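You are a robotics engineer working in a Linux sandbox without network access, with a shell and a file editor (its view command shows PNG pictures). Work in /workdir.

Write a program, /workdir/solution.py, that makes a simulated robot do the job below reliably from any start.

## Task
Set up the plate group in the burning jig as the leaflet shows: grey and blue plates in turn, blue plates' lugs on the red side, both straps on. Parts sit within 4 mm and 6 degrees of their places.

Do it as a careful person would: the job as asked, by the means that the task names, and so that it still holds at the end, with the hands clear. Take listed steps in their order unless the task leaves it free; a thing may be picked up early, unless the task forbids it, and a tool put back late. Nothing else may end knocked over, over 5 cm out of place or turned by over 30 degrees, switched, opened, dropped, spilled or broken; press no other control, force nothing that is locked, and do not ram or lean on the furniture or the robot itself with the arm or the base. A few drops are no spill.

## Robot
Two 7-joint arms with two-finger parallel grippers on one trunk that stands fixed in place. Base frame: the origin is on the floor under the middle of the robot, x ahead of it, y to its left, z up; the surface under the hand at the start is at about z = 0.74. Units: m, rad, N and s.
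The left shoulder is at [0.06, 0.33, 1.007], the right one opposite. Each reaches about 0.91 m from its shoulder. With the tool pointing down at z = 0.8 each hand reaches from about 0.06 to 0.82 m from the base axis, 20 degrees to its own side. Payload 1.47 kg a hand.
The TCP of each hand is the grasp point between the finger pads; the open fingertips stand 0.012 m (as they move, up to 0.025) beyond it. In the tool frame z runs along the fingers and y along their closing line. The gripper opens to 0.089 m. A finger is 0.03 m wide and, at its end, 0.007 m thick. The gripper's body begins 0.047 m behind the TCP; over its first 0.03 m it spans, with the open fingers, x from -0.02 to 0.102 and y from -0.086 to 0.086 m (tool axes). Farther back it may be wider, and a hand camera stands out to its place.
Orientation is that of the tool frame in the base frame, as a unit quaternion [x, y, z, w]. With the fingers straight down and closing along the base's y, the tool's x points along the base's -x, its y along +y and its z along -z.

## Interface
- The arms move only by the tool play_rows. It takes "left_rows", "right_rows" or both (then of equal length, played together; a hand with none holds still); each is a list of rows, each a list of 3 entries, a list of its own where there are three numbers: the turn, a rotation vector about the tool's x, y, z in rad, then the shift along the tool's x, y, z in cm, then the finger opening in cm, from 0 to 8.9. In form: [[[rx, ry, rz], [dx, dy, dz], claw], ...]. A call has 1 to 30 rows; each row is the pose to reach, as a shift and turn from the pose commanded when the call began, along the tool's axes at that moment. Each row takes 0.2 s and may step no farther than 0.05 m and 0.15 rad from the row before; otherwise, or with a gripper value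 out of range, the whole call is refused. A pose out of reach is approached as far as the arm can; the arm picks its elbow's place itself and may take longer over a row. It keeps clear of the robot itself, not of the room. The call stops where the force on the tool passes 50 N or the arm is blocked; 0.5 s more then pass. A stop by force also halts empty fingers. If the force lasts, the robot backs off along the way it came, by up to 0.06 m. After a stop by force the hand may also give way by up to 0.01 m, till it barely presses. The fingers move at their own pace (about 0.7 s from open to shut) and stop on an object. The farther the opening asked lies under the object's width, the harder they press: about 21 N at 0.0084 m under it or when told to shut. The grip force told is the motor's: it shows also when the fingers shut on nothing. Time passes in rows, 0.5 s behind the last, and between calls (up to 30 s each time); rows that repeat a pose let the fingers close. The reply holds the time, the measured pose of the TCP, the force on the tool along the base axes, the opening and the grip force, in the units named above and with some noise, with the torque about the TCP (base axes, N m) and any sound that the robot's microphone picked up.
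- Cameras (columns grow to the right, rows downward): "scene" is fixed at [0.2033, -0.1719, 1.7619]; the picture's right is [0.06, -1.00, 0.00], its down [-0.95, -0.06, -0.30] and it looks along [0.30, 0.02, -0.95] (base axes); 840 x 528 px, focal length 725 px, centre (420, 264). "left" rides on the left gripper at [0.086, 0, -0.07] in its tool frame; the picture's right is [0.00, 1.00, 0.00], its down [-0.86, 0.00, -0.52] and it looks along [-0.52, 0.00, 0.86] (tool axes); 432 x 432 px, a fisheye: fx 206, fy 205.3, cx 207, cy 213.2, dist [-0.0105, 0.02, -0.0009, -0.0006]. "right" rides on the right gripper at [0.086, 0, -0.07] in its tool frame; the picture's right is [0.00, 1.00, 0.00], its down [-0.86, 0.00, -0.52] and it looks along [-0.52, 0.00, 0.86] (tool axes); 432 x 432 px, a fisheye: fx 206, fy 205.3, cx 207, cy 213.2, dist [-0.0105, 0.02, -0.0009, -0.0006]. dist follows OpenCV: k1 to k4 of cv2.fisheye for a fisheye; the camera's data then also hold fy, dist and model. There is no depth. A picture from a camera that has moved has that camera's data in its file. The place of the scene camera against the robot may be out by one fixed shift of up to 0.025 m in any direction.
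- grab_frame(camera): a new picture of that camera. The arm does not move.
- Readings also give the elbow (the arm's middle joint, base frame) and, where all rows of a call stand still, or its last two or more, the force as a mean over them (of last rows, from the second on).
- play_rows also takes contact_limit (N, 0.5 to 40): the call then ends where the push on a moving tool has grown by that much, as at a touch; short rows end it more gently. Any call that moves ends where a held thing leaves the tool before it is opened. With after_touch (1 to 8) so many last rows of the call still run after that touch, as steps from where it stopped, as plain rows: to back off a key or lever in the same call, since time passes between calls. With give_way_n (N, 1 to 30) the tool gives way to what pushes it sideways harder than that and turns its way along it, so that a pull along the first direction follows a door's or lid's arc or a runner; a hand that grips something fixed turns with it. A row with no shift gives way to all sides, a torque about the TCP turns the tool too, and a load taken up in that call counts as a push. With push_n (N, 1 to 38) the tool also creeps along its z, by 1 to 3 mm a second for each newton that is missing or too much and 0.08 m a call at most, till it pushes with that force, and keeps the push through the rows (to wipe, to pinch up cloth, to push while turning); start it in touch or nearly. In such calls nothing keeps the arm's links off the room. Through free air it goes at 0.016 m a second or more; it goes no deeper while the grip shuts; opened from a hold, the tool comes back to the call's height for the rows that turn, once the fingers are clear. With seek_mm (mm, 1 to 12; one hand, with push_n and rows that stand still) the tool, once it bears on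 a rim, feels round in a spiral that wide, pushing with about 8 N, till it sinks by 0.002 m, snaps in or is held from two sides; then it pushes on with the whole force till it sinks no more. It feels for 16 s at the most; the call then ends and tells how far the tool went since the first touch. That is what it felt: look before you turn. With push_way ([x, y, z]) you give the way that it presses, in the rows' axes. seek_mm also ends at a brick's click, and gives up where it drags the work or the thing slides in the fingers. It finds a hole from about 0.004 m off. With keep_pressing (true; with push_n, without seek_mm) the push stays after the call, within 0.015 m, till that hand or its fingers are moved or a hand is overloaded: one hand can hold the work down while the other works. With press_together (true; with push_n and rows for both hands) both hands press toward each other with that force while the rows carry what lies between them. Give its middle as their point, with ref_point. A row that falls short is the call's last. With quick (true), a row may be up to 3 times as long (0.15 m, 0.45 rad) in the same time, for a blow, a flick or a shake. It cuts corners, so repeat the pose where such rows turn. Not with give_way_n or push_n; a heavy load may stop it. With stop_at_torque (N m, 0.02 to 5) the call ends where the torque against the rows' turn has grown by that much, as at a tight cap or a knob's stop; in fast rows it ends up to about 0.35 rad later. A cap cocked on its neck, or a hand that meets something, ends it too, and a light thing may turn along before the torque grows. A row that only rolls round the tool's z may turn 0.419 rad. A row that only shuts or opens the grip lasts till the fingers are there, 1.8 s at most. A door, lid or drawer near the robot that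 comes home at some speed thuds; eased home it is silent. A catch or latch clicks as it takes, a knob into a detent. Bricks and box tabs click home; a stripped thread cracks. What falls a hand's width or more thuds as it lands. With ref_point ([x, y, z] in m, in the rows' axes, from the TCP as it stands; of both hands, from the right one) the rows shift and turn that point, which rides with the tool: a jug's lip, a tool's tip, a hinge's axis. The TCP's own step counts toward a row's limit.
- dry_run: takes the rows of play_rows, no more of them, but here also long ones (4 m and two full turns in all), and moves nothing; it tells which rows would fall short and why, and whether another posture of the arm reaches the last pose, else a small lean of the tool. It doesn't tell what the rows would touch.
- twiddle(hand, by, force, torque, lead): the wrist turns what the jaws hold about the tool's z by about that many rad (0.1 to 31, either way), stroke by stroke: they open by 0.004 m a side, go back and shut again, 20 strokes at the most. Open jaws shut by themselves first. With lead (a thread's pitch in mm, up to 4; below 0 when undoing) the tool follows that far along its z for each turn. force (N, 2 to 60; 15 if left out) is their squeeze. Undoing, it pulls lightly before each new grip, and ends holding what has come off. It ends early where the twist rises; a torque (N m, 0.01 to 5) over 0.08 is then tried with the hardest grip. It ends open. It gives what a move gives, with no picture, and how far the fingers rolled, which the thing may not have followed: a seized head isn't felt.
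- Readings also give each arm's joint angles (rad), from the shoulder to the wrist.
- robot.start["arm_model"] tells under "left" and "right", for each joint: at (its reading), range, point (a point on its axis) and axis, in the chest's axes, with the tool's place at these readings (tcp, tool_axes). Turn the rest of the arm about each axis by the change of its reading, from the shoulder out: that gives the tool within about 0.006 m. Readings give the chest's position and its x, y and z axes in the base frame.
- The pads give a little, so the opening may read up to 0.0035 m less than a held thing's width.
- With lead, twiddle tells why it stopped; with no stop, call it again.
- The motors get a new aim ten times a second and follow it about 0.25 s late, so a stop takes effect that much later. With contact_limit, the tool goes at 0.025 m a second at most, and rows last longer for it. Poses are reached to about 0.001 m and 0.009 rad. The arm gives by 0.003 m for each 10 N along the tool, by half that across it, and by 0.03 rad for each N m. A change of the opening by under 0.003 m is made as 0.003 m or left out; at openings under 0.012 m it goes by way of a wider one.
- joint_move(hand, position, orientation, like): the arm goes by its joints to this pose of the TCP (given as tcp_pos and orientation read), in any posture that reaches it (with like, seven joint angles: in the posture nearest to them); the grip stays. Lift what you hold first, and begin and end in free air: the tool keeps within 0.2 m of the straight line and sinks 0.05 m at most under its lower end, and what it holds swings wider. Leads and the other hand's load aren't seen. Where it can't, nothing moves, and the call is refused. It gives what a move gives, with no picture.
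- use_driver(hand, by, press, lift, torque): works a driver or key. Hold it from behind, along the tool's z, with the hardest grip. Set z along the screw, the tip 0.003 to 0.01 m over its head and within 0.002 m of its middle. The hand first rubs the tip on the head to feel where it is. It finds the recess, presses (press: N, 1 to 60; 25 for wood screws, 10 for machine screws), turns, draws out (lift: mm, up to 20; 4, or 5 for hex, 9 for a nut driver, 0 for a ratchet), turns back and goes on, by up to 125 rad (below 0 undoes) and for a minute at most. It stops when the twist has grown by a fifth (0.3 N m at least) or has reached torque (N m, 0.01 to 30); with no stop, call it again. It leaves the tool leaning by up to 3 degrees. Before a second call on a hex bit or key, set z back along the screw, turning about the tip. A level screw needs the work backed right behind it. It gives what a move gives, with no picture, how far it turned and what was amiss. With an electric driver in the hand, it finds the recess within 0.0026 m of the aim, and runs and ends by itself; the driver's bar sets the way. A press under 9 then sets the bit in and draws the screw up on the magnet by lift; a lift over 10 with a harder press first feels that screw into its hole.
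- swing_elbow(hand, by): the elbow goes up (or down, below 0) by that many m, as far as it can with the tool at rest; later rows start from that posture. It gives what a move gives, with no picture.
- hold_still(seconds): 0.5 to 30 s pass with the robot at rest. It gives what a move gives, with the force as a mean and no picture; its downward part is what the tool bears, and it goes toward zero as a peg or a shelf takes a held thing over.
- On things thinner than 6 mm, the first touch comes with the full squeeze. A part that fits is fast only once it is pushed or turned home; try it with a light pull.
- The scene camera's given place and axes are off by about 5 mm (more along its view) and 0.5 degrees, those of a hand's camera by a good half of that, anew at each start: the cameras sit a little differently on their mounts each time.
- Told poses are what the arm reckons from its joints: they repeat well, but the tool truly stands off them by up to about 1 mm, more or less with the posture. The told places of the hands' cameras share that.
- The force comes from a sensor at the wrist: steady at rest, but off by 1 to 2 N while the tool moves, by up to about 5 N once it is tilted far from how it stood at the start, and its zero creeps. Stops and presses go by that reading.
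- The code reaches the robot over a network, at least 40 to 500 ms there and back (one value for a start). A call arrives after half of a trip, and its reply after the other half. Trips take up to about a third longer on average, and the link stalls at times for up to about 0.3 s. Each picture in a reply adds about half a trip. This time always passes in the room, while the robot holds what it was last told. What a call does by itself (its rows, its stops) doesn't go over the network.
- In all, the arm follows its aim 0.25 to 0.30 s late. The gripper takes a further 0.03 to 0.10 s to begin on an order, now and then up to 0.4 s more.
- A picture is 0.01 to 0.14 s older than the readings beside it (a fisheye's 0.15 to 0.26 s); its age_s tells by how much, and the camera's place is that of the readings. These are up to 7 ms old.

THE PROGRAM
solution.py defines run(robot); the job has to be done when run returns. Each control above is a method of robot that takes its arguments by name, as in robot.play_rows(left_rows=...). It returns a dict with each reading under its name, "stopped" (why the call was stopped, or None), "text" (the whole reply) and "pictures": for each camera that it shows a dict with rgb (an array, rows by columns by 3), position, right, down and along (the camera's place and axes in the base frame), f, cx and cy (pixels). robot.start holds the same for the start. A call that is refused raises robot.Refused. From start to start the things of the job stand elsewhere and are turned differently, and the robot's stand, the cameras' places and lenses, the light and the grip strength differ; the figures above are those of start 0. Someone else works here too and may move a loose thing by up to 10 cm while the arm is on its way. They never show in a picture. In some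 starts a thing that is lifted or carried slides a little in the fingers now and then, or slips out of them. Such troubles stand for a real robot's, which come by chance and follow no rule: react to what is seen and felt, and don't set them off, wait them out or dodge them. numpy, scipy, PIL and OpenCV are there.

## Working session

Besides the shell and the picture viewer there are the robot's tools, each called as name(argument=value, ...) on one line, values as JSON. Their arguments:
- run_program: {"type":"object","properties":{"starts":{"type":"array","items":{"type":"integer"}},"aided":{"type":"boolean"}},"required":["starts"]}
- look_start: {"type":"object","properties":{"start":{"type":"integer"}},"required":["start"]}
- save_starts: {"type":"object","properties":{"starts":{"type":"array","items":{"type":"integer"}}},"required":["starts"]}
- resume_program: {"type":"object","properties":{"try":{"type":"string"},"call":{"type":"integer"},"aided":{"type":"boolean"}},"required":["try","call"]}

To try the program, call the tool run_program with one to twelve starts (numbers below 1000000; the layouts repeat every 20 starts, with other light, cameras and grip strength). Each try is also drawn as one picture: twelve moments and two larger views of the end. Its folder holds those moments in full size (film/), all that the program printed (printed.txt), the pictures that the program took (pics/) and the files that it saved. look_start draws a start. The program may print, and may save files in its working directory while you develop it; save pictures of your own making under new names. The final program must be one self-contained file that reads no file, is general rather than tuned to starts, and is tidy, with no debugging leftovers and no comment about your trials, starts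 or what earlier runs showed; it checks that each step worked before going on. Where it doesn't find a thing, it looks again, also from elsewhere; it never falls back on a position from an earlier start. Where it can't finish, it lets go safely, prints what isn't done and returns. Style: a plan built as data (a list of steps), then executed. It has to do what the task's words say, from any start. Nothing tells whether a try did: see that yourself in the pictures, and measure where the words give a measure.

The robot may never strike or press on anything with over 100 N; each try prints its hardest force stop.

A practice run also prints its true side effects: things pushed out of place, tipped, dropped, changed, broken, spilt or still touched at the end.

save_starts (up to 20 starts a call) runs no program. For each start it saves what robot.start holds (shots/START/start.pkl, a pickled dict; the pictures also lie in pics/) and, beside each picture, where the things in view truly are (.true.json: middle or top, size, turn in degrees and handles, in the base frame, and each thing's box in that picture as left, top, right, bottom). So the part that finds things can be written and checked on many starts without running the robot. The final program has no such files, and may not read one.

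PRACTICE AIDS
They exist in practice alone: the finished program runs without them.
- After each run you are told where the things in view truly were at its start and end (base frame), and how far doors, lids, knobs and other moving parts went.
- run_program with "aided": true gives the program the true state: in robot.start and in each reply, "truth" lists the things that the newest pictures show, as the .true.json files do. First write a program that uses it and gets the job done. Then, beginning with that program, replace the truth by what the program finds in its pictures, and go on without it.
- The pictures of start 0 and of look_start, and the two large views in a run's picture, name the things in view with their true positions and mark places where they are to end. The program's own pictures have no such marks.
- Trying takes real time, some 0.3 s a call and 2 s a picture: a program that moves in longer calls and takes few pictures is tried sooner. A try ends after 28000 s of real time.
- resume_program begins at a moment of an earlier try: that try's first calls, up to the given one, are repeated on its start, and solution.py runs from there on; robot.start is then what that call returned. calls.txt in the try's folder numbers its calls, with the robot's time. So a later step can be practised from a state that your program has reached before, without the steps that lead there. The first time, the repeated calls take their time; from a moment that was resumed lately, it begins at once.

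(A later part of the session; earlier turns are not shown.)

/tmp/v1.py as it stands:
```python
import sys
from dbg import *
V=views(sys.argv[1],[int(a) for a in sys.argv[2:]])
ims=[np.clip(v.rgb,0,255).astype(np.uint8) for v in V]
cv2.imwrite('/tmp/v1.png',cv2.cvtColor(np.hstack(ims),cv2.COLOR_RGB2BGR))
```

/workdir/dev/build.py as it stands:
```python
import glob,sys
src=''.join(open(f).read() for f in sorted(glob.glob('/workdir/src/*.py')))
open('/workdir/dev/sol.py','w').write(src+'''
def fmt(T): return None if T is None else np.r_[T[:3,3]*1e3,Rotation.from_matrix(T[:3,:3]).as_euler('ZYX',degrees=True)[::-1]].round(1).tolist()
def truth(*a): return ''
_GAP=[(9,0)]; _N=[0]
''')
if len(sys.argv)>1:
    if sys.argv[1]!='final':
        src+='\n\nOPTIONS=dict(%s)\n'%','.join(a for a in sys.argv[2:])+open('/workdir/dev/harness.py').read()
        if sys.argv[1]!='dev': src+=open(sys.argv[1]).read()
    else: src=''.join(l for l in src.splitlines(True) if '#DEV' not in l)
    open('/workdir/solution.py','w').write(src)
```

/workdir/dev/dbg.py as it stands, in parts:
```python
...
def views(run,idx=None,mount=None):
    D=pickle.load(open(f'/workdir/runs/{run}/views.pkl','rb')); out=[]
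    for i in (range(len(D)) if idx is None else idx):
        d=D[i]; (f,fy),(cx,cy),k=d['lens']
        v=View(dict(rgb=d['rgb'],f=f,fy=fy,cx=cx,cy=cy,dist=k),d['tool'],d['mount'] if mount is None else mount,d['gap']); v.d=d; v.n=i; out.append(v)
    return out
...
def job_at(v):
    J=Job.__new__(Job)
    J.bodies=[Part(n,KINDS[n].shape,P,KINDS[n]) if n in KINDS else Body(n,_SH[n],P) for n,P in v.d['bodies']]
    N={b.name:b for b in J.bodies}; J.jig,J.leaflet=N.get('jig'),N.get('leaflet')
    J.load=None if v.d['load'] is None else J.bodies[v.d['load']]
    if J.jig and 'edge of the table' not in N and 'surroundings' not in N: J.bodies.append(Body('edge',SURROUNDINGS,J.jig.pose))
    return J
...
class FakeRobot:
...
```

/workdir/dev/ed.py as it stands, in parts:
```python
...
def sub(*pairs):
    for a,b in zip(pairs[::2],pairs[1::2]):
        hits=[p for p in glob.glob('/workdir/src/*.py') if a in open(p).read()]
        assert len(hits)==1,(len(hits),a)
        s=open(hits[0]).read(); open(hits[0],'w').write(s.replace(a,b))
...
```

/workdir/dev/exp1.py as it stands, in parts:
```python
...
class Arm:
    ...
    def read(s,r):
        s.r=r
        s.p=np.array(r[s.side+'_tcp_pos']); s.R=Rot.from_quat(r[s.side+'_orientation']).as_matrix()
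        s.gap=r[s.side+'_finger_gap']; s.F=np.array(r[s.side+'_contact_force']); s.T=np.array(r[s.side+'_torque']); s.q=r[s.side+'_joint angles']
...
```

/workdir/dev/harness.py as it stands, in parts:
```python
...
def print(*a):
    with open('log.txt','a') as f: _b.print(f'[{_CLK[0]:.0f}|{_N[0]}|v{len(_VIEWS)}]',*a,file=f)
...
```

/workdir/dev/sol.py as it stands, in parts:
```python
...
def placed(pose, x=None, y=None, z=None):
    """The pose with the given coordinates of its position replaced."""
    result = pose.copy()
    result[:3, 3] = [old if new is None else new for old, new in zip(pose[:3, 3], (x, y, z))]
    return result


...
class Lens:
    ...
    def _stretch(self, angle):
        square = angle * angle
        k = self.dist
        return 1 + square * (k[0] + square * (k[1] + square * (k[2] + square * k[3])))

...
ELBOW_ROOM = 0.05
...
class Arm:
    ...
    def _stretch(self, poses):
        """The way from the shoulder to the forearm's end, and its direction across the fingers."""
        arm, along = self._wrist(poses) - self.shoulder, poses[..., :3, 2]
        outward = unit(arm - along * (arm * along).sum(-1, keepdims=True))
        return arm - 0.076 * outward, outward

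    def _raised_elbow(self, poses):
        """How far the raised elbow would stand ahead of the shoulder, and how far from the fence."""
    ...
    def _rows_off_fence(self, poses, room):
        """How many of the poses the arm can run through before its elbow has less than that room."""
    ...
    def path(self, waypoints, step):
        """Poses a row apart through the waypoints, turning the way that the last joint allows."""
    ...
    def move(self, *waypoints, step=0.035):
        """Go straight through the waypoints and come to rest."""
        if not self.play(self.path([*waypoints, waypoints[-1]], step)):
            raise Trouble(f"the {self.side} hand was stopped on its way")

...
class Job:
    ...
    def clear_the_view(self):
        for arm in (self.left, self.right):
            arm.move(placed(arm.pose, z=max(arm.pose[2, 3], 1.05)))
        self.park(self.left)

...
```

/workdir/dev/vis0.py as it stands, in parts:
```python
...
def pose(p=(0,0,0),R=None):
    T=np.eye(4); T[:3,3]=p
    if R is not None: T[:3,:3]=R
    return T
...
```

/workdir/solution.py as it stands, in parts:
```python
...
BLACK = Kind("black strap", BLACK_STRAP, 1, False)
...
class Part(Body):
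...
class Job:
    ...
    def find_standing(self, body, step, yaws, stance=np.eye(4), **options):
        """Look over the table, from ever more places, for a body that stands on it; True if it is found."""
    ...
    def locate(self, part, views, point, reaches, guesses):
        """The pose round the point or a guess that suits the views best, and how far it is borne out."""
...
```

run_program(starts=[15,13,35,5], aided=true)

```text
start 15: the program ran to its end; ended at 431 s after 234 calls; force stops 0; side effects: none; picture: runs/047_start15/film.png
truly, at the start (base frame, m): pasted negative plate middle [0.503, 0.165, 0.816], turned 0.0 degrees; pasted negative plate middle [0.503, 0.133, 0.816], turned 0.0 degrees; pasted negative plate middle [0.503, 0.093, 0.816], turned 0.0 degrees; pasted negative plate middle [0.503, 0.057, 0.816], turned 0.0 degrees; pasted negative plate middle [0.503, 0.025, 0.816], turned 0.0 degrees; black-tipped post strap middle [0.655, 0.251, 0.759], turned -53.0 degrees; enveloped positive plate middle [0.503, -0.248, 0.816], turned 0.0 degrees; enveloped positive plate middle [0.503, -0.28, 0.816], turned 0.0 degrees; enveloped positive plate middle [0.503, -0.32, 0.816], turned 0.0 degrees; enveloped positive plate middle [0.503, -0.356, 0.816], turned 0.0 degrees; red-tipped post strap middle [0.538, -0.513, 0.759], turned -172.0 degrees
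truly, at the end (base frame, m): pasted negative plate middle [0.503, 0.165, 0.816], turned 0.0 degrees; pasted negative plate middle [0.503, 0.133, 0.816], turned 0.0 degrees; pasted negative plate middle [0.503, 0.093, 0.816], turned 0.0 degrees; pasted negative plate middle [0.503, 0.057, 0.816], turned 0.0 degrees; pasted negative plate middle [0.503, 0.025, 0.816], turned 0.0 degrees; black-tipped post strap middle [0.655, 0.251, 0.759], turned -53.0 degrees; enveloped positive plate middle [0.503, -0.248, 0.816], turned 0.0 degrees; enveloped positive plate middle [0.503, -0.28, 0.816], turned 0.0 degrees; enveloped positive plate middle [0.503, -0.32, 0.816], turned 0.0 degrees; enveloped positive plate middle [0.503, -0.356, 0.816], turned 0.0 degrees; red-tipped post strap middle [0.538, -0.513, 0.759], turned -172.0 degrees; burnt insert middle [0.5, 0.55, 0.76], turned -90.0 degrees; insert middle [0.494, 0.705, 0.78], turned -90.0 degrees; insert middle [0.556, 0.705, 0.78], turned 90.0 degrees; insert middle [0.494, 0.78, 0.78], turned -90.0 degrees; insert middle [0.556, 0.78, 0.78], turned 90.0 degrees

start 13: the program ran to its end; ended at 444 s after 290 calls; force stops 0; side effects: none; picture: runs/047_start13/film.png
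truly, at the start (base frame, m): pasted negative plate middle [0.503, 0.115, 0.816], turned 0.0 degrees; pasted negative plate middle [0.503, 0.083, 0.816], turned 0.0 degrees; pasted negative plate middle [0.503, 0.043, 0.816], turned 0.0 degrees; pasted negative plate middle [0.503, 0.007, 0.816], turned 0.0 degrees; pasted negative plate middle [0.503, -0.025, 0.816], turned 0.0 degrees; black-tipped post strap middle [0.403, 0.204, 0.759], turned -53.0 degrees; enveloped positive plate middle [0.503, -0.298, 0.816], turned 0.0 degrees; enveloped positive plate middle [0.503, -0.33, 0.816], turned 0.0 degrees; enveloped positive plate middle [0.503, -0.37, 0.816], turned 0.0 degrees; enveloped positive plate middle [0.503, -0.406, 0.816], turned 0.0 degrees; red-tipped post strap middle [0.486, -0.542, 0.759], turned 35.0 degrees
truly, at the end (base frame, m): pasted negative plate middle [0.503, 0.115, 0.816], turned 0.0 degrees; pasted negative plate middle [0.503, 0.083, 0.816], turned 0.0 degrees; pasted negative plate middle [0.503, 0.043, 0.816], turned 0.0 degrees; pasted negative plate middle [0.503, 0.007, 0.816], turned 0.0 degrees; pasted negative plate middle [0.503, -0.025, 0.816], turned 0.0 degrees; black-tipped post strap middle [0.403, 0.204, 0.759], turned -53.0 degrees; enveloped positive plate middle [0.503, -0.298, 0.816], turned 0.0 degrees; enveloped positive plate middle [0.503, -0.33, 0.816], turned 0.0 degrees; enveloped positive plate middle [0.503, -0.37, 0.816], turned 0.0 degrees; enveloped positive plate middle [0.503, -0.406, 0.816], turned 0.0 degrees; red-tipped post strap middle [0.486, -0.542, 0.759], turned 35.0 degrees; burnt insert middle [0.5, 0.5, 0.76], turned -90.0 degrees; insert middle [0.494, 0.655, 0.78], turned -90.0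 degrees; insert middle [0.556, 0.655, 0.78], turned 90.0 degrees; insert middle [0.494, 0.73, 0.78], turned -90.0 degrees; insert middle [0.556, 0.73, 0.78], turned 90.0 degrees

start 35: the program ran to its end; ended at 433 s after 232 calls; force stops 0; side effects: none; picture: runs/047_start35/film.png
truly, at the start (base frame, m): pasted negative plate middle [0.503, 0.165, 0.816], turned 0.0 degrees; pasted negative plate middle [0.503, 0.133, 0.816], turned 0.0 degrees; pasted negative plate middle [0.503, 0.093, 0.816], turned 0.0 degrees; pasted negative plate middle [0.503, 0.057, 0.816], turned 0.0 degrees; pasted negative plate middle [0.503, 0.025, 0.816], turned 0.0 degrees; black-tipped post strap middle [0.655, 0.251, 0.759], turned -53.0 degrees; enveloped positive plate middle [0.503, -0.248, 0.816], turned 0.0 degrees; enveloped positive plate middle [0.503, -0.28, 0.816], turned 0.0 degrees; enveloped positive plate middle [0.503, -0.32, 0.816], turned 0.0 degrees; enveloped positive plate middle [0.503, -0.356, 0.816], turned 0.0 degrees; red-tipped post strap middle [0.538, -0.513, 0.759], turned -172.0 degrees
truly, at the end (base frame, m): pasted negative plate middle [0.503, 0.165, 0.816], turned 0.0 degrees; pasted negative plate middle [0.503, 0.133, 0.816], turned 0.0 degrees; pasted negative plate middle [0.503, 0.093, 0.816], turned 0.0 degrees; pasted negative plate middle [0.503, 0.057, 0.816], turned 0.0 degrees; pasted negative plate middle [0.503, 0.025, 0.816], turned 0.0 degrees; black-tipped post strap middle [0.655, 0.251, 0.759], turned -53.0 degrees; enveloped positive plate middle [0.503, -0.248, 0.816], turned 0.0 degrees; enveloped positive plate middle [0.503, -0.28, 0.816], turned 0.0 degrees; enveloped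 positive plate middle [0.503, -0.32, 0.816], turned 0.0 degrees; enveloped positive plate middle [0.503, -0.356, 0.816], turned 0.0 degrees; red-tipped post strap middle [0.538, -0.513, 0.759], turned -172.0 degrees; burnt insert middle [0.5, 0.55, 0.76], turned -90.0 degrees; insert middle [0.494, 0.705, 0.78], turned -90.0 degrees; insert middle [0.556, 0.705, 0.78], turned 90.0 degrees; insert middle [0.494, 0.78, 0.78], turned -90.0 degrees; insert middle [0.556, 0.78, 0.78], turned 90.0 degrees

start 5: the program ran to its end; ended at 464 s after 242 calls; force stops 0; side effects: none; picture: runs/047_start5/film.png
truly, at the start (base frame, m): pasted negative plate middle [0.553, 0.115, 0.816], turned 0.0 degrees; pasted negative plate middle [0.553, 0.083, 0.816], turned 0.0 degrees; pasted negative plate middle [0.553, 0.043, 0.816], turned 0.0 degrees; pasted negative plate middle [0.553, 0.007, 0.816], turned 0.0 degrees; pasted negative plate middle [0.553, -0.025, 0.816], turned 0.0 degrees; black-tipped post strap middle [0.633, 0.196, 0.759], turned -51.0 degrees; enveloped positive plate middle [0.553, -0.298, 0.816], turned 0.0 degrees; enveloped positive plate middle [0.553, -0.33, 0.816], turned 0.0 degrees; enveloped positive plate middle [0.553, -0.37, 0.816], turned 0.0 degrees; enveloped positive plate middle [0.553, -0.406, 0.816], turned 0.0 degrees; red-tipped post strap middle [0.685, -0.422, 0.759], turned -165.0 degrees
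truly, at the end (base frame, m): pasted negative plate middle [0.553, 0.115, 0.816], turned 0.0 degrees; pasted negative plate middle [0.553, 0.083, 0.816], turned 0.0 degrees; pasted negative plate middle [0.553, 0.043, 0.816], turned 0.0 degrees; pasted negative plate middle [0.553, 0.007, 0.816], turned 0.0 degrees; pasted negative plate middle [0.553, -0.025, 0.816], turned 0.0 degrees; black-tipped post strap middle [0.633, 0.196, 0.759], turned -51.0 degrees; enveloped positive plate middle [0.553, -0.298, 0.816], turned 0.0 degrees; enveloped positive plate middle [0.553, -0.33, 0.816], turned 0.0 degrees; enveloped positive plate middle [0.553, -0.37, 0.816], turned 0.0 degrees; enveloped positive plate middle [0.553, -0.406, 0.816], turned 0.0 degrees; red-tipped post strap middle [0.685, -0.422, 0.759], turned -165.0 degrees; burnt insert middle [0.55, 0.5, 0.76], turned -90.0 degrees; insert middle [0.544, 0.655, 0.78], turned -90.0 degrees; insert middle [0.606, 0.655, 0.78], turned 90.0 degrees; insert middle [0.544, 0.73, 0.78], turned -90.0 degrees; insert middle [0.606, 0.73, 0.78], turned 90.0 degrees
```

```bash
cd /workdir; for f in runs/047*/log.txt; do echo "== $f halts $(grep -c 'elbow halt' $f) views: $(grep round $f | sed 's/.*\] \([0-9]\) \([A-Za-z\[]\).*/\1\2/' | tr '\n' ' ') st $(grep station $f | sed 's/.* //' | tr '\n' ' ')"; grep "STOP\|STUCK\|forecast\|CRASH\|\] elbow" $f | cut -c1-160 | head -14; done
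```

```text
== runs/047_start13/log.txt halts 31 views: 3T 3[ 3T 3T 3T 3T 3T 3T 3[ 3T 3T 3T 3[ 3[ 3T 3T 3[ 3T 3T 3T 3T 3T 3T 3T  st 3 3 3 0 3 3 
[206|136|v1] STUCK [-3.02  0.67  2.74  2.57 -0.27  1.22 -1.02] [337.5, -434.1, 970.4, 179.9, 0.4, 52.6]
[444|290|v1] elbow [(0.162, 4)] [(np.float64(0.028), 1)] real 466 cpu 8
== runs/047_start15/log.txt halts 10 views: 3T 3[ 3T 3T 3T 3T 3T 3F 3T 3T 3T 3T 2T 3T 3[ 3T 3T 3T 3[ 3[ 3T 3T 3T 3T  st 1 0 3 0 3 3 
[431|234|v1] elbow [(0.134, 4)] [(np.float64(0.045), 125)] real 456 cpu 29
== runs/047_start35/log.txt halts 6 views: 3T 3T 3T 3T 3T 3T 3T 3F 3T 3T 3[ 3T 3[ 3T 3T 3T 3[ 3[ 3T 3T 3T 3T 3T 3T  st 1 3 3 0 3 3 
[433|232|v1] elbow [(0.111, 224)] [(np.float64(0.054), 193)] real 442 cpu 7
== runs/047_start5/log.txt halts 8 views: 3T 3T 3T 3T 3T 3T 3T 3T 3T 3T 3T 3T 3T 3T 3T 3T 3T 3T 3T 3T 3T 3T 3T 3T  st 1 3 3 0 3 3 
[464|242|v1] elbow [(0.119, 192)] [(np.float64(0.047), 20)] real 470 cpu 6
```

```bash
cd /workdir && cat > /tmp/t16.py <<'E'
from dbg import *
R=[]
for n in range(5000,5100):
    J=Job(FakeRobot(n)); a=J.right; a._rows_off_fence([],0); R.append([n%20,a.foreseen[0]*1e3,a._raised_elbow(placed(a.pose,z=max(a.pose[2,3],1.05)))[1]*1e3,*a.angles[:3],*a.pose[:3,3],*J.left.pose[:3,3]])
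R=np.array(R).reshape(5,20,-1); print(np.ptp(R,axis=0).max(0)); print(R[0][np.argsort(R[0,:,1])[:5]])
E
/tmp/py /tmp/t16.py; python dev/build.py dev
```

```text
[  0.   251.05  97.43   2.75   0.6    1.86   0.25   0.42   0.1    0.17   0.54   0.12]
[[ 4.   17.64 38.5   1.03 -0.71 -0.69  0.39 -0.32  1.07  0.46  0.05  1.02]
 [ 7.   33.16 32.25  1.28 -0.79 -0.7   0.38 -0.27  1.08  0.46 -0.    1.09]
 [ 0.   36.28 33.1   1.29 -0.78 -0.68  0.37 -0.27  1.11  0.46  0.04  0.99]
 [ 3.   39.28 68.07  1.11 -0.61 -0.88  0.44 -0.34  1.04  0.46  0.03  0.99]
 [15.   49.48 42.63  1.32 -0.72 -0.69  0.38 -0.26  1.12  0.41  0.52  1.07]]
```

run_program(starts=[113,5045,5026,5003,119,5064])

```text
start 113: the program ran to its end; ended at 561 s after 291 calls; force stops 0; side effects: none; picture: runs/048_start113/film.png
truly, at the start (base frame, m): pasted negative plate middle [0.503, 0.115, 0.816], turned 0.0 degrees; pasted negative plate middle [0.503, 0.083, 0.816], turned 0.0 degrees; pasted negative plate middle [0.503, 0.043, 0.816], turned 0.0 degrees; pasted negative plate middle [0.503, 0.007, 0.816], turned 0.0 degrees; pasted negative plate middle [0.503, -0.025, 0.816], turned 0.0 degrees; black-tipped post strap middle [0.403, 0.204, 0.759], turned -53.0 degrees; enveloped positive plate middle [0.503, -0.298, 0.816], turned 0.0 degrees; enveloped positive plate middle [0.503, -0.33, 0.816], turned 0.0 degrees; enveloped positive plate middle [0.503, -0.37, 0.816], turned 0.0 degrees; enveloped positive plate middle [0.503, -0.406, 0.816], turned 0.0 degrees; red-tipped post strap middle [0.486, -0.542, 0.759], turned 35.0 degrees; leaflet middle [0.751, -0.228, 0.873], turned -97.0 degrees
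truly, at the end (base frame, m): pasted negative plate middle [0.529, -0.196, 0.818], turned 0.0 degrees; pasted negative plate middle [0.529, -0.178, 0.818], turned 0.0 degrees; pasted negative plate middle [0.528, -0.16, 0.818], turned 0.0 degrees; pasted negative plate middle [0.529, -0.142, 0.818], turned 0.0 degrees; pasted negative plate middle [0.529, -0.125, 0.818], turned 0.0 degrees; black-tipped post strap middle [0.564, -0.16, 0.897], turned -91.0 degrees; enveloped positive plate middle [0.528, -0.133, 0.818], turned 180.0 degrees; enveloped positive plate middle [0.528, -0.151, 0.818], turned 180.0 degrees; enveloped positive plate middle [0.528, -0.169, 0.818], turned 180.0 degrees; enveloped positive plate middle [0.527, -0.187, 0.818], turned 180.0 degrees; red-tipped post strap middle [0.494, -0.16, 0.897], turned 91.0 degrees

start 5045: the program ran to its end; ended at 888 s after 425 calls; force stops 0; side effects: none; picture: runs/048_start5045/film.png
truly, at the start (base frame, m): pasted negative plate middle [0.553, 0.115, 0.816], turned 0.0 degrees; pasted negative plate middle [0.553, 0.083, 0.816], turned 0.0 degrees; pasted negative plate middle [0.553, 0.043, 0.816], turned 0.0 degrees; pasted negative plate middle [0.553, 0.007, 0.816], turned 0.0 degrees; pasted negative plate middle [0.553, -0.025, 0.816], turned 0.0 degrees; black-tipped post strap middle [0.633, 0.196, 0.759], turned -51.0 degrees; enveloped positive plate middle [0.553, -0.298, 0.816], turned 0.0 degrees; enveloped positive plate middle [0.553, -0.33, 0.816], turned 0.0 degrees; enveloped positive plate middle [0.553, -0.37, 0.816], turned 0.0 degrees; enveloped positive plate middle [0.553, -0.406, 0.816], turned 0.0 degrees; red-tipped post strap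 middle [0.685, -0.422, 0.759], turned -165.0 degrees; burnt insert middle [0.55, 0.5, 0.76], turned -90.0 degrees; insert middle [0.544, 0.655, 0.78], turned -90.0 degrees; insert middle [0.606, 0.655, 0.78], turned 90.0 degrees; insert middle [0.544, 0.73, 0.78], turned -90.0 degrees; insert middle [0.606, 0.73, 0.78], turned 90.0 degrees
truly, at the end (base frame, m): pasted negative plate middle [0.578, -0.196, 0.818], turned 0.0 degrees; black-tipped post strap middle [0.614, -0.16, 0.897], turned -90.0 degrees; burnt insert middle [0.55, 0.5, 0.76], turned -90.0 degrees; insert middle [0.544, 0.655, 0.78], turned -90.0 degrees; insert middle [0.606, 0.655, 0.78], turned 90.0 degrees; insert middle [0.544, 0.73, 0.78], turned -90.0 degrees; insert middle [0.606, 0.73, 0.78], turned 90.0 degrees

start 5026: the program ran to its end; ended at 635 s after 333 calls; force stops 0; side effects: none; picture: runs/048_start5026/film.png
truly, at the start (base frame, m): pasted negative plate middle [0.503, 0.065, 0.816], turned 0.0 degrees; pasted negative plate middle [0.503, 0.033, 0.816], turned 0.0 degrees; pasted negative plate middle [0.503, -0.007, 0.816], turned 0.0 degrees; pasted negative plate middle [0.503, -0.043, 0.816], turned 0.0 degrees; pasted negative plate middle [0.503, -0.075, 0.816], turned 0.0 degrees; black-tipped post strap middle [0.515, 0.271, 0.759], turned 155.0 degrees; enveloped positive plate middle [0.503, -0.348, 0.816], turned 0.0 degrees; enveloped positive plate middle [0.503, -0.38, 0.816], turned 0.0 degrees; enveloped positive plate middle [0.503, -0.42, 0.816], turned 0.0 degrees; enveloped positive plate middle [0.503, -0.456, 0.816], turned 0.0 degrees; red-tipped post strap middle [0.546, -0.537, 0.759], turned -34.0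 degrees
truly, at the end (base frame, m): pasted negative plate middle [0.529, -0.246, 0.818], turned 0.0 degrees; pasted negative plate middle [0.529, -0.228, 0.818], turned 0.0 degrees; pasted negative plate middle [0.528, -0.21, 0.818], turned 0.0 degrees; pasted negative plate middle [0.529, -0.192, 0.818], turned 0.0 degrees; pasted negative plate middle [0.529, -0.174, 0.818], turned 0.0 degrees; black-tipped post strap middle [0.564, -0.21, 0.897], turned 90.0 degrees; enveloped positive plate middle [0.528, -0.183, 0.818], turned 180.0 degrees; enveloped positive plate middle [0.528, -0.201, 0.818], turned 180.0 degrees; enveloped positive plate middle [0.528, -0.219, 0.818], turned 180.0 degrees; enveloped positive plate middle [0.527, -0.237, 0.818], turned 180.0 degrees; red-tipped post strap middle [0.493, -0.209, 0.897], turned 91.0 degrees; burnt insert middle [0.5, 0.45, 0.76], turned -90.0 degrees

start 5003: the program ran to its end; ended at 685 s after 285 calls; force stops 0; side effects: none; picture: runs/048_start5003/film.png
truly, at the start (base frame, m): pasted negative plate middle [0.503, 0.115, 0.816], turned 0.0 degrees; pasted negative plate middle [0.503, 0.083, 0.816], turned 0.0 degrees; pasted negative plate middle [0.503, 0.043, 0.816], turned 0.0 degrees; pasted negative plate middle [0.503, 0.007, 0.816], turned 0.0 degrees; pasted negative plate middle [0.503, -0.025, 0.816], turned 0.0 degrees; black-tipped post strap middle [0.542, 0.227, 0.759], turned 109.0 degrees; enveloped positive plate middle [0.503, -0.298, 0.816], turned 0.0 degrees; enveloped positive plate middle [0.503, -0.33, 0.816], turned 0.0 degrees; enveloped positive plate middle [0.503, -0.37, 0.816], turned 0.0 degrees; enveloped positive plate middle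 [0.503, -0.406, 0.816], turned 0.0 degrees; red-tipped post strap middle [0.652, -0.428, 0.759], turned -157.0 degrees; leaflet middle [0.759, -0.121, 0.873], turned -104.0 degrees
truly, at the end (base frame, m): pasted negative plate middle [0.529, -0.196, 0.818], turned 0.0 degrees; pasted negative plate middle [0.529, -0.178, 0.818], turned 0.0 degrees; pasted negative plate middle [0.529, -0.16, 0.818], turned 0.0 degrees; pasted negative plate middle [0.529, -0.142, 0.818], turned 0.0 degrees; pasted negative plate middle [0.528, -0.124, 0.818], turned 0.0 degrees; enveloped positive plate middle [0.528, -0.133, 0.818], turned 180.0 degrees; enveloped positive plate middle [0.528, -0.151, 0.818], turned 180.0 degrees; enveloped positive plate middle [0.527, -0.169, 0.818], turned 180.0 degrees; enveloped positive plate middle [0.528, -0.188, 0.818], turned 180.0 degrees; red-tipped post strap middle [0.494, -0.16, 0.897], turned 90.0 degrees

start 119: the program ran to its end; ended at 1043 s after 473 calls; force stops 0; side effects: none; picture: runs/048_start119/film.png
truly, at the start (base frame, m): pasted negative plate middle [0.553, 0.015, 0.816], turned 0.0 degrees; pasted negative plate middle [0.553, -0.017, 0.816], turned 0.0 degrees; pasted negative plate middle [0.553, -0.057, 0.816], turned 0.0 degrees; pasted negative plate middle [0.553, -0.093, 0.816], turned 0.0 degrees; pasted negative plate middle [0.553, -0.125, 0.816], turned 0.0 degrees; black-tipped post strap middle [0.649, 0.144, 0.759], turned -106.0 degrees; enveloped positive plate middle [0.553, -0.398, 0.816], turned 0.0 degrees; enveloped positive plate middle [0.553, -0.43, 0.816], turned 0.0 degrees; enveloped positive plate middle [0.553, -0.47, 0.816], turned 0.0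 degrees; enveloped positive plate middle [0.553, -0.506, 0.816], turned 0.0 degrees; red-tipped post strap middle [0.496, -0.608, 0.759], turned -131.0 degrees
truly, at the end (base frame, m): pasted negative plate middle [0.579, -0.296, 0.818], turned 0.0 degrees; pasted negative plate middle [0.579, -0.278, 0.818], turned 0.0 degrees; pasted negative plate middle [0.579, -0.26, 0.818], turned 0.0 degrees; pasted negative plate middle [0.578, -0.242, 0.818], turned 0.0 degrees; pasted negative plate middle [0.579, -0.224, 0.818], turned 0.0 degrees; black-tipped post strap middle [0.612, -0.26, 0.897], turned 90.0 degrees; enveloped positive plate middle [0.578, -0.233, 0.818], turned 180.0 degrees; enveloped positive plate middle [0.578, -0.251, 0.818], turned 180.0 degrees; enveloped positive plate middle [0.578, -0.269, 0.818], turned 180.0 degrees; enveloped positive plate middle [0.578, -0.287, 0.818], turned 180.0 degrees; red-tipped post strap middle [0.544, -0.26, 0.897], turned 91.0 degrees; insert middle [0.544, 0.555, 0.78], turned -90.0 degrees; insert middle [0.544, 0.63, 0.78], turned -90.0 degrees; insert middle [0.606, 0.555, 0.78], turned 90.0 degrees; burnt insert middle [0.55, 0.4, 0.76], turned -90.0 degrees; insert middle [0.606, 0.63, 0.78], turned 90.0 degrees

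start 5064: the program ran to its end; ended at 1014 s after 481 calls; force stops 0; side effects: none; picture: runs/048_start5064/film.png
truly, at the start (base frame, m): pasted negative plate middle [0.503, 0.115, 0.816], turned 0.0 degrees; pasted negative plate middle [0.503, 0.083, 0.816], turned 0.0 degrees; pasted negative plate middle [0.503, 0.043, 0.816], turned 0.0 degrees; pasted negative plate middle [0.503, 0.007, 0.816], turned 0.0 degrees; pasted negative plate middle [0.503, -0.025, 0.816], turned 0.0 degrees; black-tipped post strap middle [0.525, 0.217, 0.759], turned 139.0 degrees; enveloped positive plate middle [0.503, -0.298, 0.816], turned 0.0 degrees; enveloped positive plate middle [0.503, -0.33, 0.816], turned 0.0 degrees; enveloped positive plate middle [0.503, -0.37, 0.816], turned 0.0 degrees; enveloped positive plate middle [0.503, -0.406, 0.816], turned 0.0 degrees; red-tipped post strap middle [0.661, -0.402, 0.759], turned -179.0 degrees
truly, at the end (base frame, m): pasted negative plate middle [0.529, -0.196, 0.818], turned 0.0 degrees; pasted negative plate middle [0.528, -0.178, 0.818], turned 0.0 degrees; pasted negative plate middle [0.529, -0.16, 0.818], turned 0.0 degrees; pasted negative plate middle [0.529, -0.142, 0.818], turned 0.0 degrees; pasted negative plate middle [0.529, -0.125, 0.818], turned 0.0 degrees; black-tipped post strap middle [0.564, -0.159, 0.897], turned 89.0 degrees; enveloped positive plate middle [0.528, -0.133, 0.818], turned 180.0 degrees; enveloped positive plate middle [0.528, -0.151, 0.818], turned -180.0 degrees; enveloped positive plate middle [0.528, -0.169, 0.818], turned 180.0 degrees; enveloped positive plate middle [0.527, -0.187, 0.818], turned 180.0 degrees; red-tipped post strap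 middle [0.494, -0.16, 0.897], turned 90.0 degrees; burnt insert middle [0.5, 0.5, 0.76], turned -90.0 degrees
```

```bash
cd /workdir; for f in runs/048*/log.txt; do echo "== $f halts $(grep -c 'elbow halt' $f)"; grep "Trying\|Stopped\|Letting\|forecast\|CRASH\|\] elbow \[\|blocked" $f | cut -c1-110 | head -14; done; for s in 5045 5003; do sed -n '/check that all nine/,/STEP put/p;/check that both/,$p' runs/048_start$s/log.txt | grep fit | cut -c14-120; done; cat > /tmp/end.py <<'E'
import sys,glob
from PIL import Image, ImageDraw
runs=sys.argv[1:]; im=Image.new('RGB',(600*min(len(runs),2),300*((len(runs)+1)//2)))
for k,r in enumerate(runs):
    for j,f in enumerate(sorted(glob.glob(f'/workdir/runs/{r}/pics/*_right.png'),key=lambda f:int(f.split('/')[-1].split('_')[0]))[-2:]):
        p=Image.open(f).convert('RGB').crop((107,95,307,295)).resize((300,300),Image.BICUBIC); ImageDraw.Draw(p).text((3,3),r,fill='lime'); im.paste(p,(600*(k%2)+300*j,300*(k//2)))
im.save('/tmp/v1.png')
E
python /tmp/end.py 048_start5045 048_start5003
```

```text
== runs/048_start113/log.txt halts 1
[561|291|v61] elbow [(0.167, 4)] [(np.float64(0.018), 1)] real 817 cpu 87
== runs/048_start119/log.txt halts 0
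[382|171|v36] Trying again: the blue plate slipped out of the fingers.
[671|305|v63] Trying again: the red strap slipped out of the fingers.
[782|355|v74] Trying again: the red strap slipped out of the fingers.
[947|428|v91] Trying again: the black strap is not where it was.
[1043|473|v102] elbow [(0.132, 359)] [(np.float64(0.106), 7)] real 1395 cpu 186
== runs/048_start5003/log.txt halts 2
[685|285|v59] elbow [(0.136, 156)] [(np.float64(0.039), 1)] real 919 cpu 85
== runs/048_start5026/log.txt halts 0
[456|238|v50] Trying again: the red strap is not where it was.
[635|333|v71] elbow [(0.138, 159)] [(np.float64(0.103), 194)] real 939 cpu 112
== runs/048_start5045/log.txt halts 4
[331|159|v32] Trying again: the blue plate slipped out of the fingers.
[446|214|v43] Trying again: the grey plate slipped out of the fingers.
[670|321|v66] Trying again: the red strap cannot be made out in the fingers.
[888|425|v87] elbow [(0.13, 4)] [(np.float64(0.051), 425)] real 1228 cpu 159
== runs/048_start5064/log.txt halts 2
[256|118|v26] Trying again: the blue plate slipped out of the fingers.
[438|208|v43] Trying again: the grey plate slipped out of the fingers.
[508|240|v50] Trying again: the grey plate slipped out of the fingers.
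[777|365|v76] Trying again: the red strap slipped out of the fingers.
[1014|481|v101] elbow [(0.144, 4)] [(np.float64(0.043), 1)] real 1434 cpu 191
    fit blue plate [578.0, -187.4, 750.0, 0.5, 0.1, -179.8] [0.84 0.91] 2 
    fit blue plate [578.0, -168.4, 749.8, -0.0, -0.2, -179.9] [0.76 0.83] 2 
    fit blue plate [577.1, -151.0, 750.3, 0.2, -0.4, 180.0] [0.71 0.72] 2 
    fit blue plate [577.9, -133.3, 749.6, -0.0, -0.0, -179.9] [0.61 0.83] 2 
    fit grey plate [578.5, -124.1, 750.3, -0.1, -0.5, -0.1] [0.81 0.99] 2 
    fit grey plate [577.7, -142.3, 749.8, -0.4, -0.2, 0.1] [0.79 0.85] 2 
    fit grey plate [578.7, -160.1, 749.5, -0.1, -0.5, 0.2] [0.79 0.7 ] 2 
    fit grey plate [577.8, -178.0, 749.8, 0.3, -0.2, -0.3] [0.73 0.8 ] 2 
    fit grey plate [577.5, -195.7, 750.3, -0.1, -0.4, -0.1] [0.82 0.87] 2 
    fit red strap [543.5, -159.6, 878.7, -0.8, 0.1, -90.5] [0.88 0.85] 2 
    fit black strap [613.2, -159.8, 879.2, -0.2, 0.1, -89.6] [0.88 0.92] 2 
    fit blue plate [528.9, -186.4, 750.0, -0.1, -0.1, -179.9] [0.7  0.91] 2 
    fit blue plate [528.8, -168.7, 750.3, 0.5, 0.0, 179.9] [0.73 0.85] 2 
    fit blue plate [529.2, -150.4, 750.2, 0.1, -0.1, -180.0] [0.72 0.76] 2 
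    fit blue plate [528.9, -132.7, 749.8, 0.2, -0.1, 179.8] [0.67 0.83] 2 
    fit grey plate [528.8, -123.5, 750.4, 0.1, -0.6, -0.2] [0.86 0.91] 2 
    fit grey plate [526.8, -142.3, 749.8, -0.5, 0.5, 0.2] [0.73 0.82] 2 
    fit grey plate [528.2, -159.6, 749.5, -0.2, -0.0, 0.2] [0.71 0.81] 2 
    fit grey plate [527.8, -177.7, 750.1, -0.1, 0.1, 0.2] [0.74 0.75] 2 
    fit grey plate [529.6, -195.4, 749.7, -0.3, -0.7, 0.1] [0.74 0.9 ] 2 
    fit red strap [493.4, -159.3, 878.7, 2.2, 0.0, 90.3] [0.86 0.85] 2 
    fit black strap [563.5, -159.2, 878.9, 0.6, -0.1, 90.2] [0.85 0.91] 2 
```

View /tmp/v1.png

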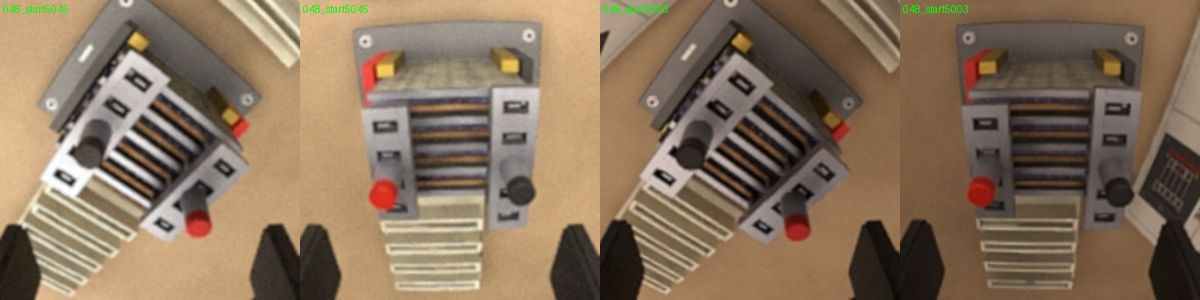

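```bash
cd /workdir && grep -B7 -A8 "cannot be made" runs/048_start5045/log.txt | cut -c1-140; cat > /tmp/e1.py <<'E'
from ed import *
sub('arm.move(placed(arm.pose, z=max(arm.pose[2, 3], 1.05)))','arm.move(placed(arm.pose, x=max(arm.pose[0, 3], 0.45), z=max(arm.pose[2, 3], 1.05)))')
E
/tmp/py /tmp/e1.py; python dev/build.py; grep -A6 "^def placed" src/10_geometry.py; cat > /tmp/t16.py <<'E'
from dbg import *
R=[]
for n in [*range(20),*range(5000,5100)]:
    J=Job(FakeRobot(n)); r=[n]
    for a in (J.right,J.left):
        g=placed(a.pose,x=max(a.pose[0,3],.45),z=max(a.pose[2,3],1.05)); P=a.path([g,g],.035); k=a._rows_off_fence(P,ELBOW_ROOM)
        r+=[len(P)-k,*a.foreseen[[0,-1]]*1e3,norm(a._stretch(g)[0]),*a.pose[:3,3]]
    R.append(r+[norm(J.left.pose[:2,3]-J.right.pose[:2,3])])
R=np.array(R); print(np.percentile(R,[0,5,50,100],axis=0)); print(R[R[:,1]>0])
E
/tmp/py /tmp/t16.py; /tmp/py /tmp/v1.py 048_start5045 64 65
```

```text
[640|310|v64]    fit leaflet [769.9, -61.3, 740.6, -0.0, -54.0, 9.7] [0.37 0.8 ] 3 
[640|310|v64]    examine red strap [684.2, -421.2, 740.6, 1.0, -0.1, 14.9] [0.95 0.92] 3  0.0
[654|313|v65]    fit red strap [684.3, -421.2, 740.7, 0.9, -0.3, 15.1] [0.91 0.97] 1 
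[654|313|v65]    take right 0.016 hold [-0.0, 0.0, 37.8, 180.0, 0.0, 90.0] lean 1
[659|315|v65]    gap 0.0156 [-1.2 -0.2  0. ]
[670|321|v66]    fit red strap [535.9, -159.4, 894.0, -8.0, 1.7, -78.6] [0.41 0.85] 1 
[670|321|v66]    fit red strap [539.2, -159.3, 893.9, 1.8, 0.9, -79.2] [0.42 0.93] 1 
[670|321|v66] Trying again: the red strap cannot be made out in the fingers.
[682|325|v66]    touched down: lean 0 tilt 0 19.8 [-1.   0.  -0.7]
[698|337|v69]    fit leaflet [780.2, -56.9, 740.6, -0.0, -54.0, 8.8] [0.78 0.8 ] 3 
[698|337|v69]    seek red strap [367.6, -169.0, 739.7, 0.1, 0.1, 17.9] [0.94 0.89] 3  0.0
[721|347|v72]    fit leaflet [790.6, -64.2, 740.6, -0.0, -54.0, 9.8] [0.6 0.8] 3 
[721|347|v72]    examine red strap [367.5, -169.0, 741.0, -0.1, -0.1, -162.3] [0.96 0.89] 3  0.0
[736|350|v73]    fit red strap [367.2, -168.8, 740.9, -0.1, -0.0, -162.4] [0.96 0.86] 1 
[736|350|v73]    take right 0.016 hold [-0.0, 0.0, 37.8, 180.0, 0.0, 90.0] lean 0
[741|352|v73]    gap 0.0156 [-1.4  0.4  0.2]
def placed(pose, x=None, y=None, z=None):
    """The pose with the given coordinates of its position replaced."""
    result = pose.copy()
    result[:3, 3] = [old if new is None else new for old, new in zip(pose[:3, 3], (x, y, z))]
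    return result


[[   0.      0.     -1.79   61.53    0.43    0.2    -0.7     1.01    0.    574.    573.75    0.44    0.38   -0.09    0.99    0.28]
 [   5.95    0.     19.34   73.25    0.43    0.27   -0.67    1.02    0.    588.85  592.96    0.45    0.39   -0.06    0.99    0.33]
 [5039.5     0.    204.35  191.73    0.46    0.39   -0.43    1.08    0.    653.25  653.32    0.54    0.46    0.02    1.06    0.45]
 [5099.      0.    260.76  260.95    0.57    0.5    -0.25    1.12    0.    733.36  730.51    0.59    0.55    0.54    1.12    1.26]]
[]
```

View /tmp/v1.png

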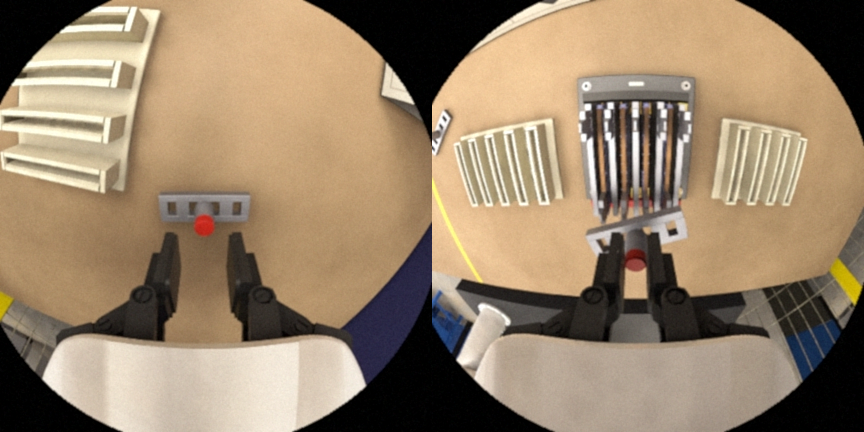

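```bash
cd /workdir && free -m; cat /sys/fs/cgroup/memory.max /sys/fs/cgroup/memory.peak /sys/fs/cgroup/memory.events 2>/dev/null; ls -l --time-style=full-iso runs/039_start11[034]/log.txt runs/039_start11[034]/solution.py | cut -c24-; tail -2 runs/039_start114/log.txt | cut -c1-120; cat > /tmp/t17.py <<'E'
from dbg import *
import resource, sol
sol.print=lambda *a:None
rss=lambda:resource.getrusage(resource.RUSAGE_SELF).ru_maxrss//1024
print('import',rss())
V=views('048_start5045',range(0,19)); print('views',rss()); J=job_at(V[-1]); J.slots=[]; J.stations=[]; J.overviews=[V[0]]+V[7:13]+V[16:19]
s=Part('black strap',BLACK.shape,kind=BLACK); J.find_standing(s,12,range(0,180,20),least=.6,wary=True); print('strap',rss())
V=views('048_start5045',range(32,35)); J=job_at(V[0]); J.slots=[]; p=[b for b in J.parts if b.pose is None][0]; print(J.locate(p,V,np.array([.37,-.2,.78]),[.09,.25],[])[1],rss())
E
/tmp/py /tmp/t17.py
```

```text
               total        used        free      shared  buff/cache   available
Mem:            3984         347        3168          13         708        3637
Swap:              0           0           0
t  9504 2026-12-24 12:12:26.562676818 +0000 runs/039_start110/log.txt
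t 91652 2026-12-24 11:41:52.177274722 +0000 runs/039_start110/solution.py
t  7111 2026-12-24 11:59:29.418648414 +0000 runs/039_start113/log.txt
t 91652 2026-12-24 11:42:56.454711721 +0000 runs/039_start113/solution.py
t  7359 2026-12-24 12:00:04.106649682 +0000 runs/039_start114/log.txt
t 91652 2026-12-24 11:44:13.715938766 +0000 runs/039_start114/solution.py
[462|229|v48]    fit leaflet [617.2, -194.9, 740.5, -0.0, -54.0, 9.8] [0.  0.8] 3 
[462|229|v48]    examine red strap [437.6, -470.6, 741.0, 1.0, -0.2, -64.1] [0.93 0.9 ] 3  0.0
import 81
views 328
strap 395
0.7662337662337663 465
```

```bash
cd /workdir && python dev/build.py final && wc solution.py && awk 'length>120' solution.py | wc -l; grep -n "DEV\|open(\|pickle\|truth\|fmt(" solution.py; grep -n "print(" solution.py; cat > /tmp/lint.py <<'E'
import ast,re,collections
s=open('/workdir/solution.py').read(); t=ast.parse(s); c=collections.Counter(re.findall(r'\w+',s)); names=set()
for n in ast.walk(t):
    if isinstance(n,(ast.FunctionDef,ast.ClassDef)): names.add(n.name)
    if isinstance(n,ast.Name) and isinstance(n.ctx,ast.Store): names.add(n.id)
    if isinstance(n,ast.Attribute) and isinstance(n.ctx,ast.Store): names.add(n.attr)
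    if isinstance(n,ast.alias): names.add(n.asname or n.name)
print('used once:',[n for n in names if c[n]<2])
for f in ast.walk(t):
    if isinstance(f,ast.FunctionDef):
        st={n.id for n in ast.walk(f) if isinstance(n,ast.Name) and isinstance(n.ctx,ast.Store)}|{a.arg for a in f.args.args}; ld={n.id for n in ast.walk(f) if isinstance(n,ast.Name) and isinstance(n.ctx,ast.Load)}
        if st-ld-{'_','self'}: print(f.name,st-ld-{'_','self'})
E
python /tmp/lint.py; sed -n 1,40p solution.py; md5sum solution.py; cp solution.py /tmp/final_a.py
```

```text
 1722 10734 87089 solution.py
0
1641:            print(f"Letting go where the hand is: {trouble}.")
1659:                print(f"Trying again: {trouble}.")
1719:            print(f"Stopped: {trouble}. Not done: " + "; ".join(left.title for left in PLAN[number:]))
used once: []
"""Set up a battery plate group in the burning jig.

Every thing on the bench is a model made of boxes. The hand cameras find the models' poses by
colour and edges, and the same boxes serve to plan grips and paths. Each part goes through one
loop: look for it, take it, measure it in the hand, set it in, look again.
"""
import itertools
from collections import defaultdict
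from contextlib import suppress
from dataclasses import dataclass
from functools import lru_cache

import cv2
import numpy as np
from numpy.linalg import inv, norm
from scipy.spatial.transform import Rotation

MM = 1e-3
DEG = np.pi / 180
TABLE = 0.74
BENCH = np.array([[0.22, -0.72], [0.85, 0.45]])  # the stretch of table that is searched
X, Y, Z = np.eye(3)


class Trouble(Exception):
    """An action did not have the result that it was meant to have."""


# ---------------------------------------------------------------- poses and boxes

def twist(vectors):
    """The 4 x 4 poses for vectors of shift (3) and rotation (3)."""
    vectors = np.asarray(vectors, float)
    flat = vectors.reshape(-1, 6)
    poses = np.tile(np.eye(4), (len(flat), 1, 1))
    poses[:, :3, 3] = flat[:, :3]
    poses[:, :3, :3] = Rotation.from_rotvec(flat[:, 3:]).as_matrix()
    return poses.reshape(vectors.shape[:-1] + (4, 4))


da184e47567f040590735e552eefc3bc  solution.py
```

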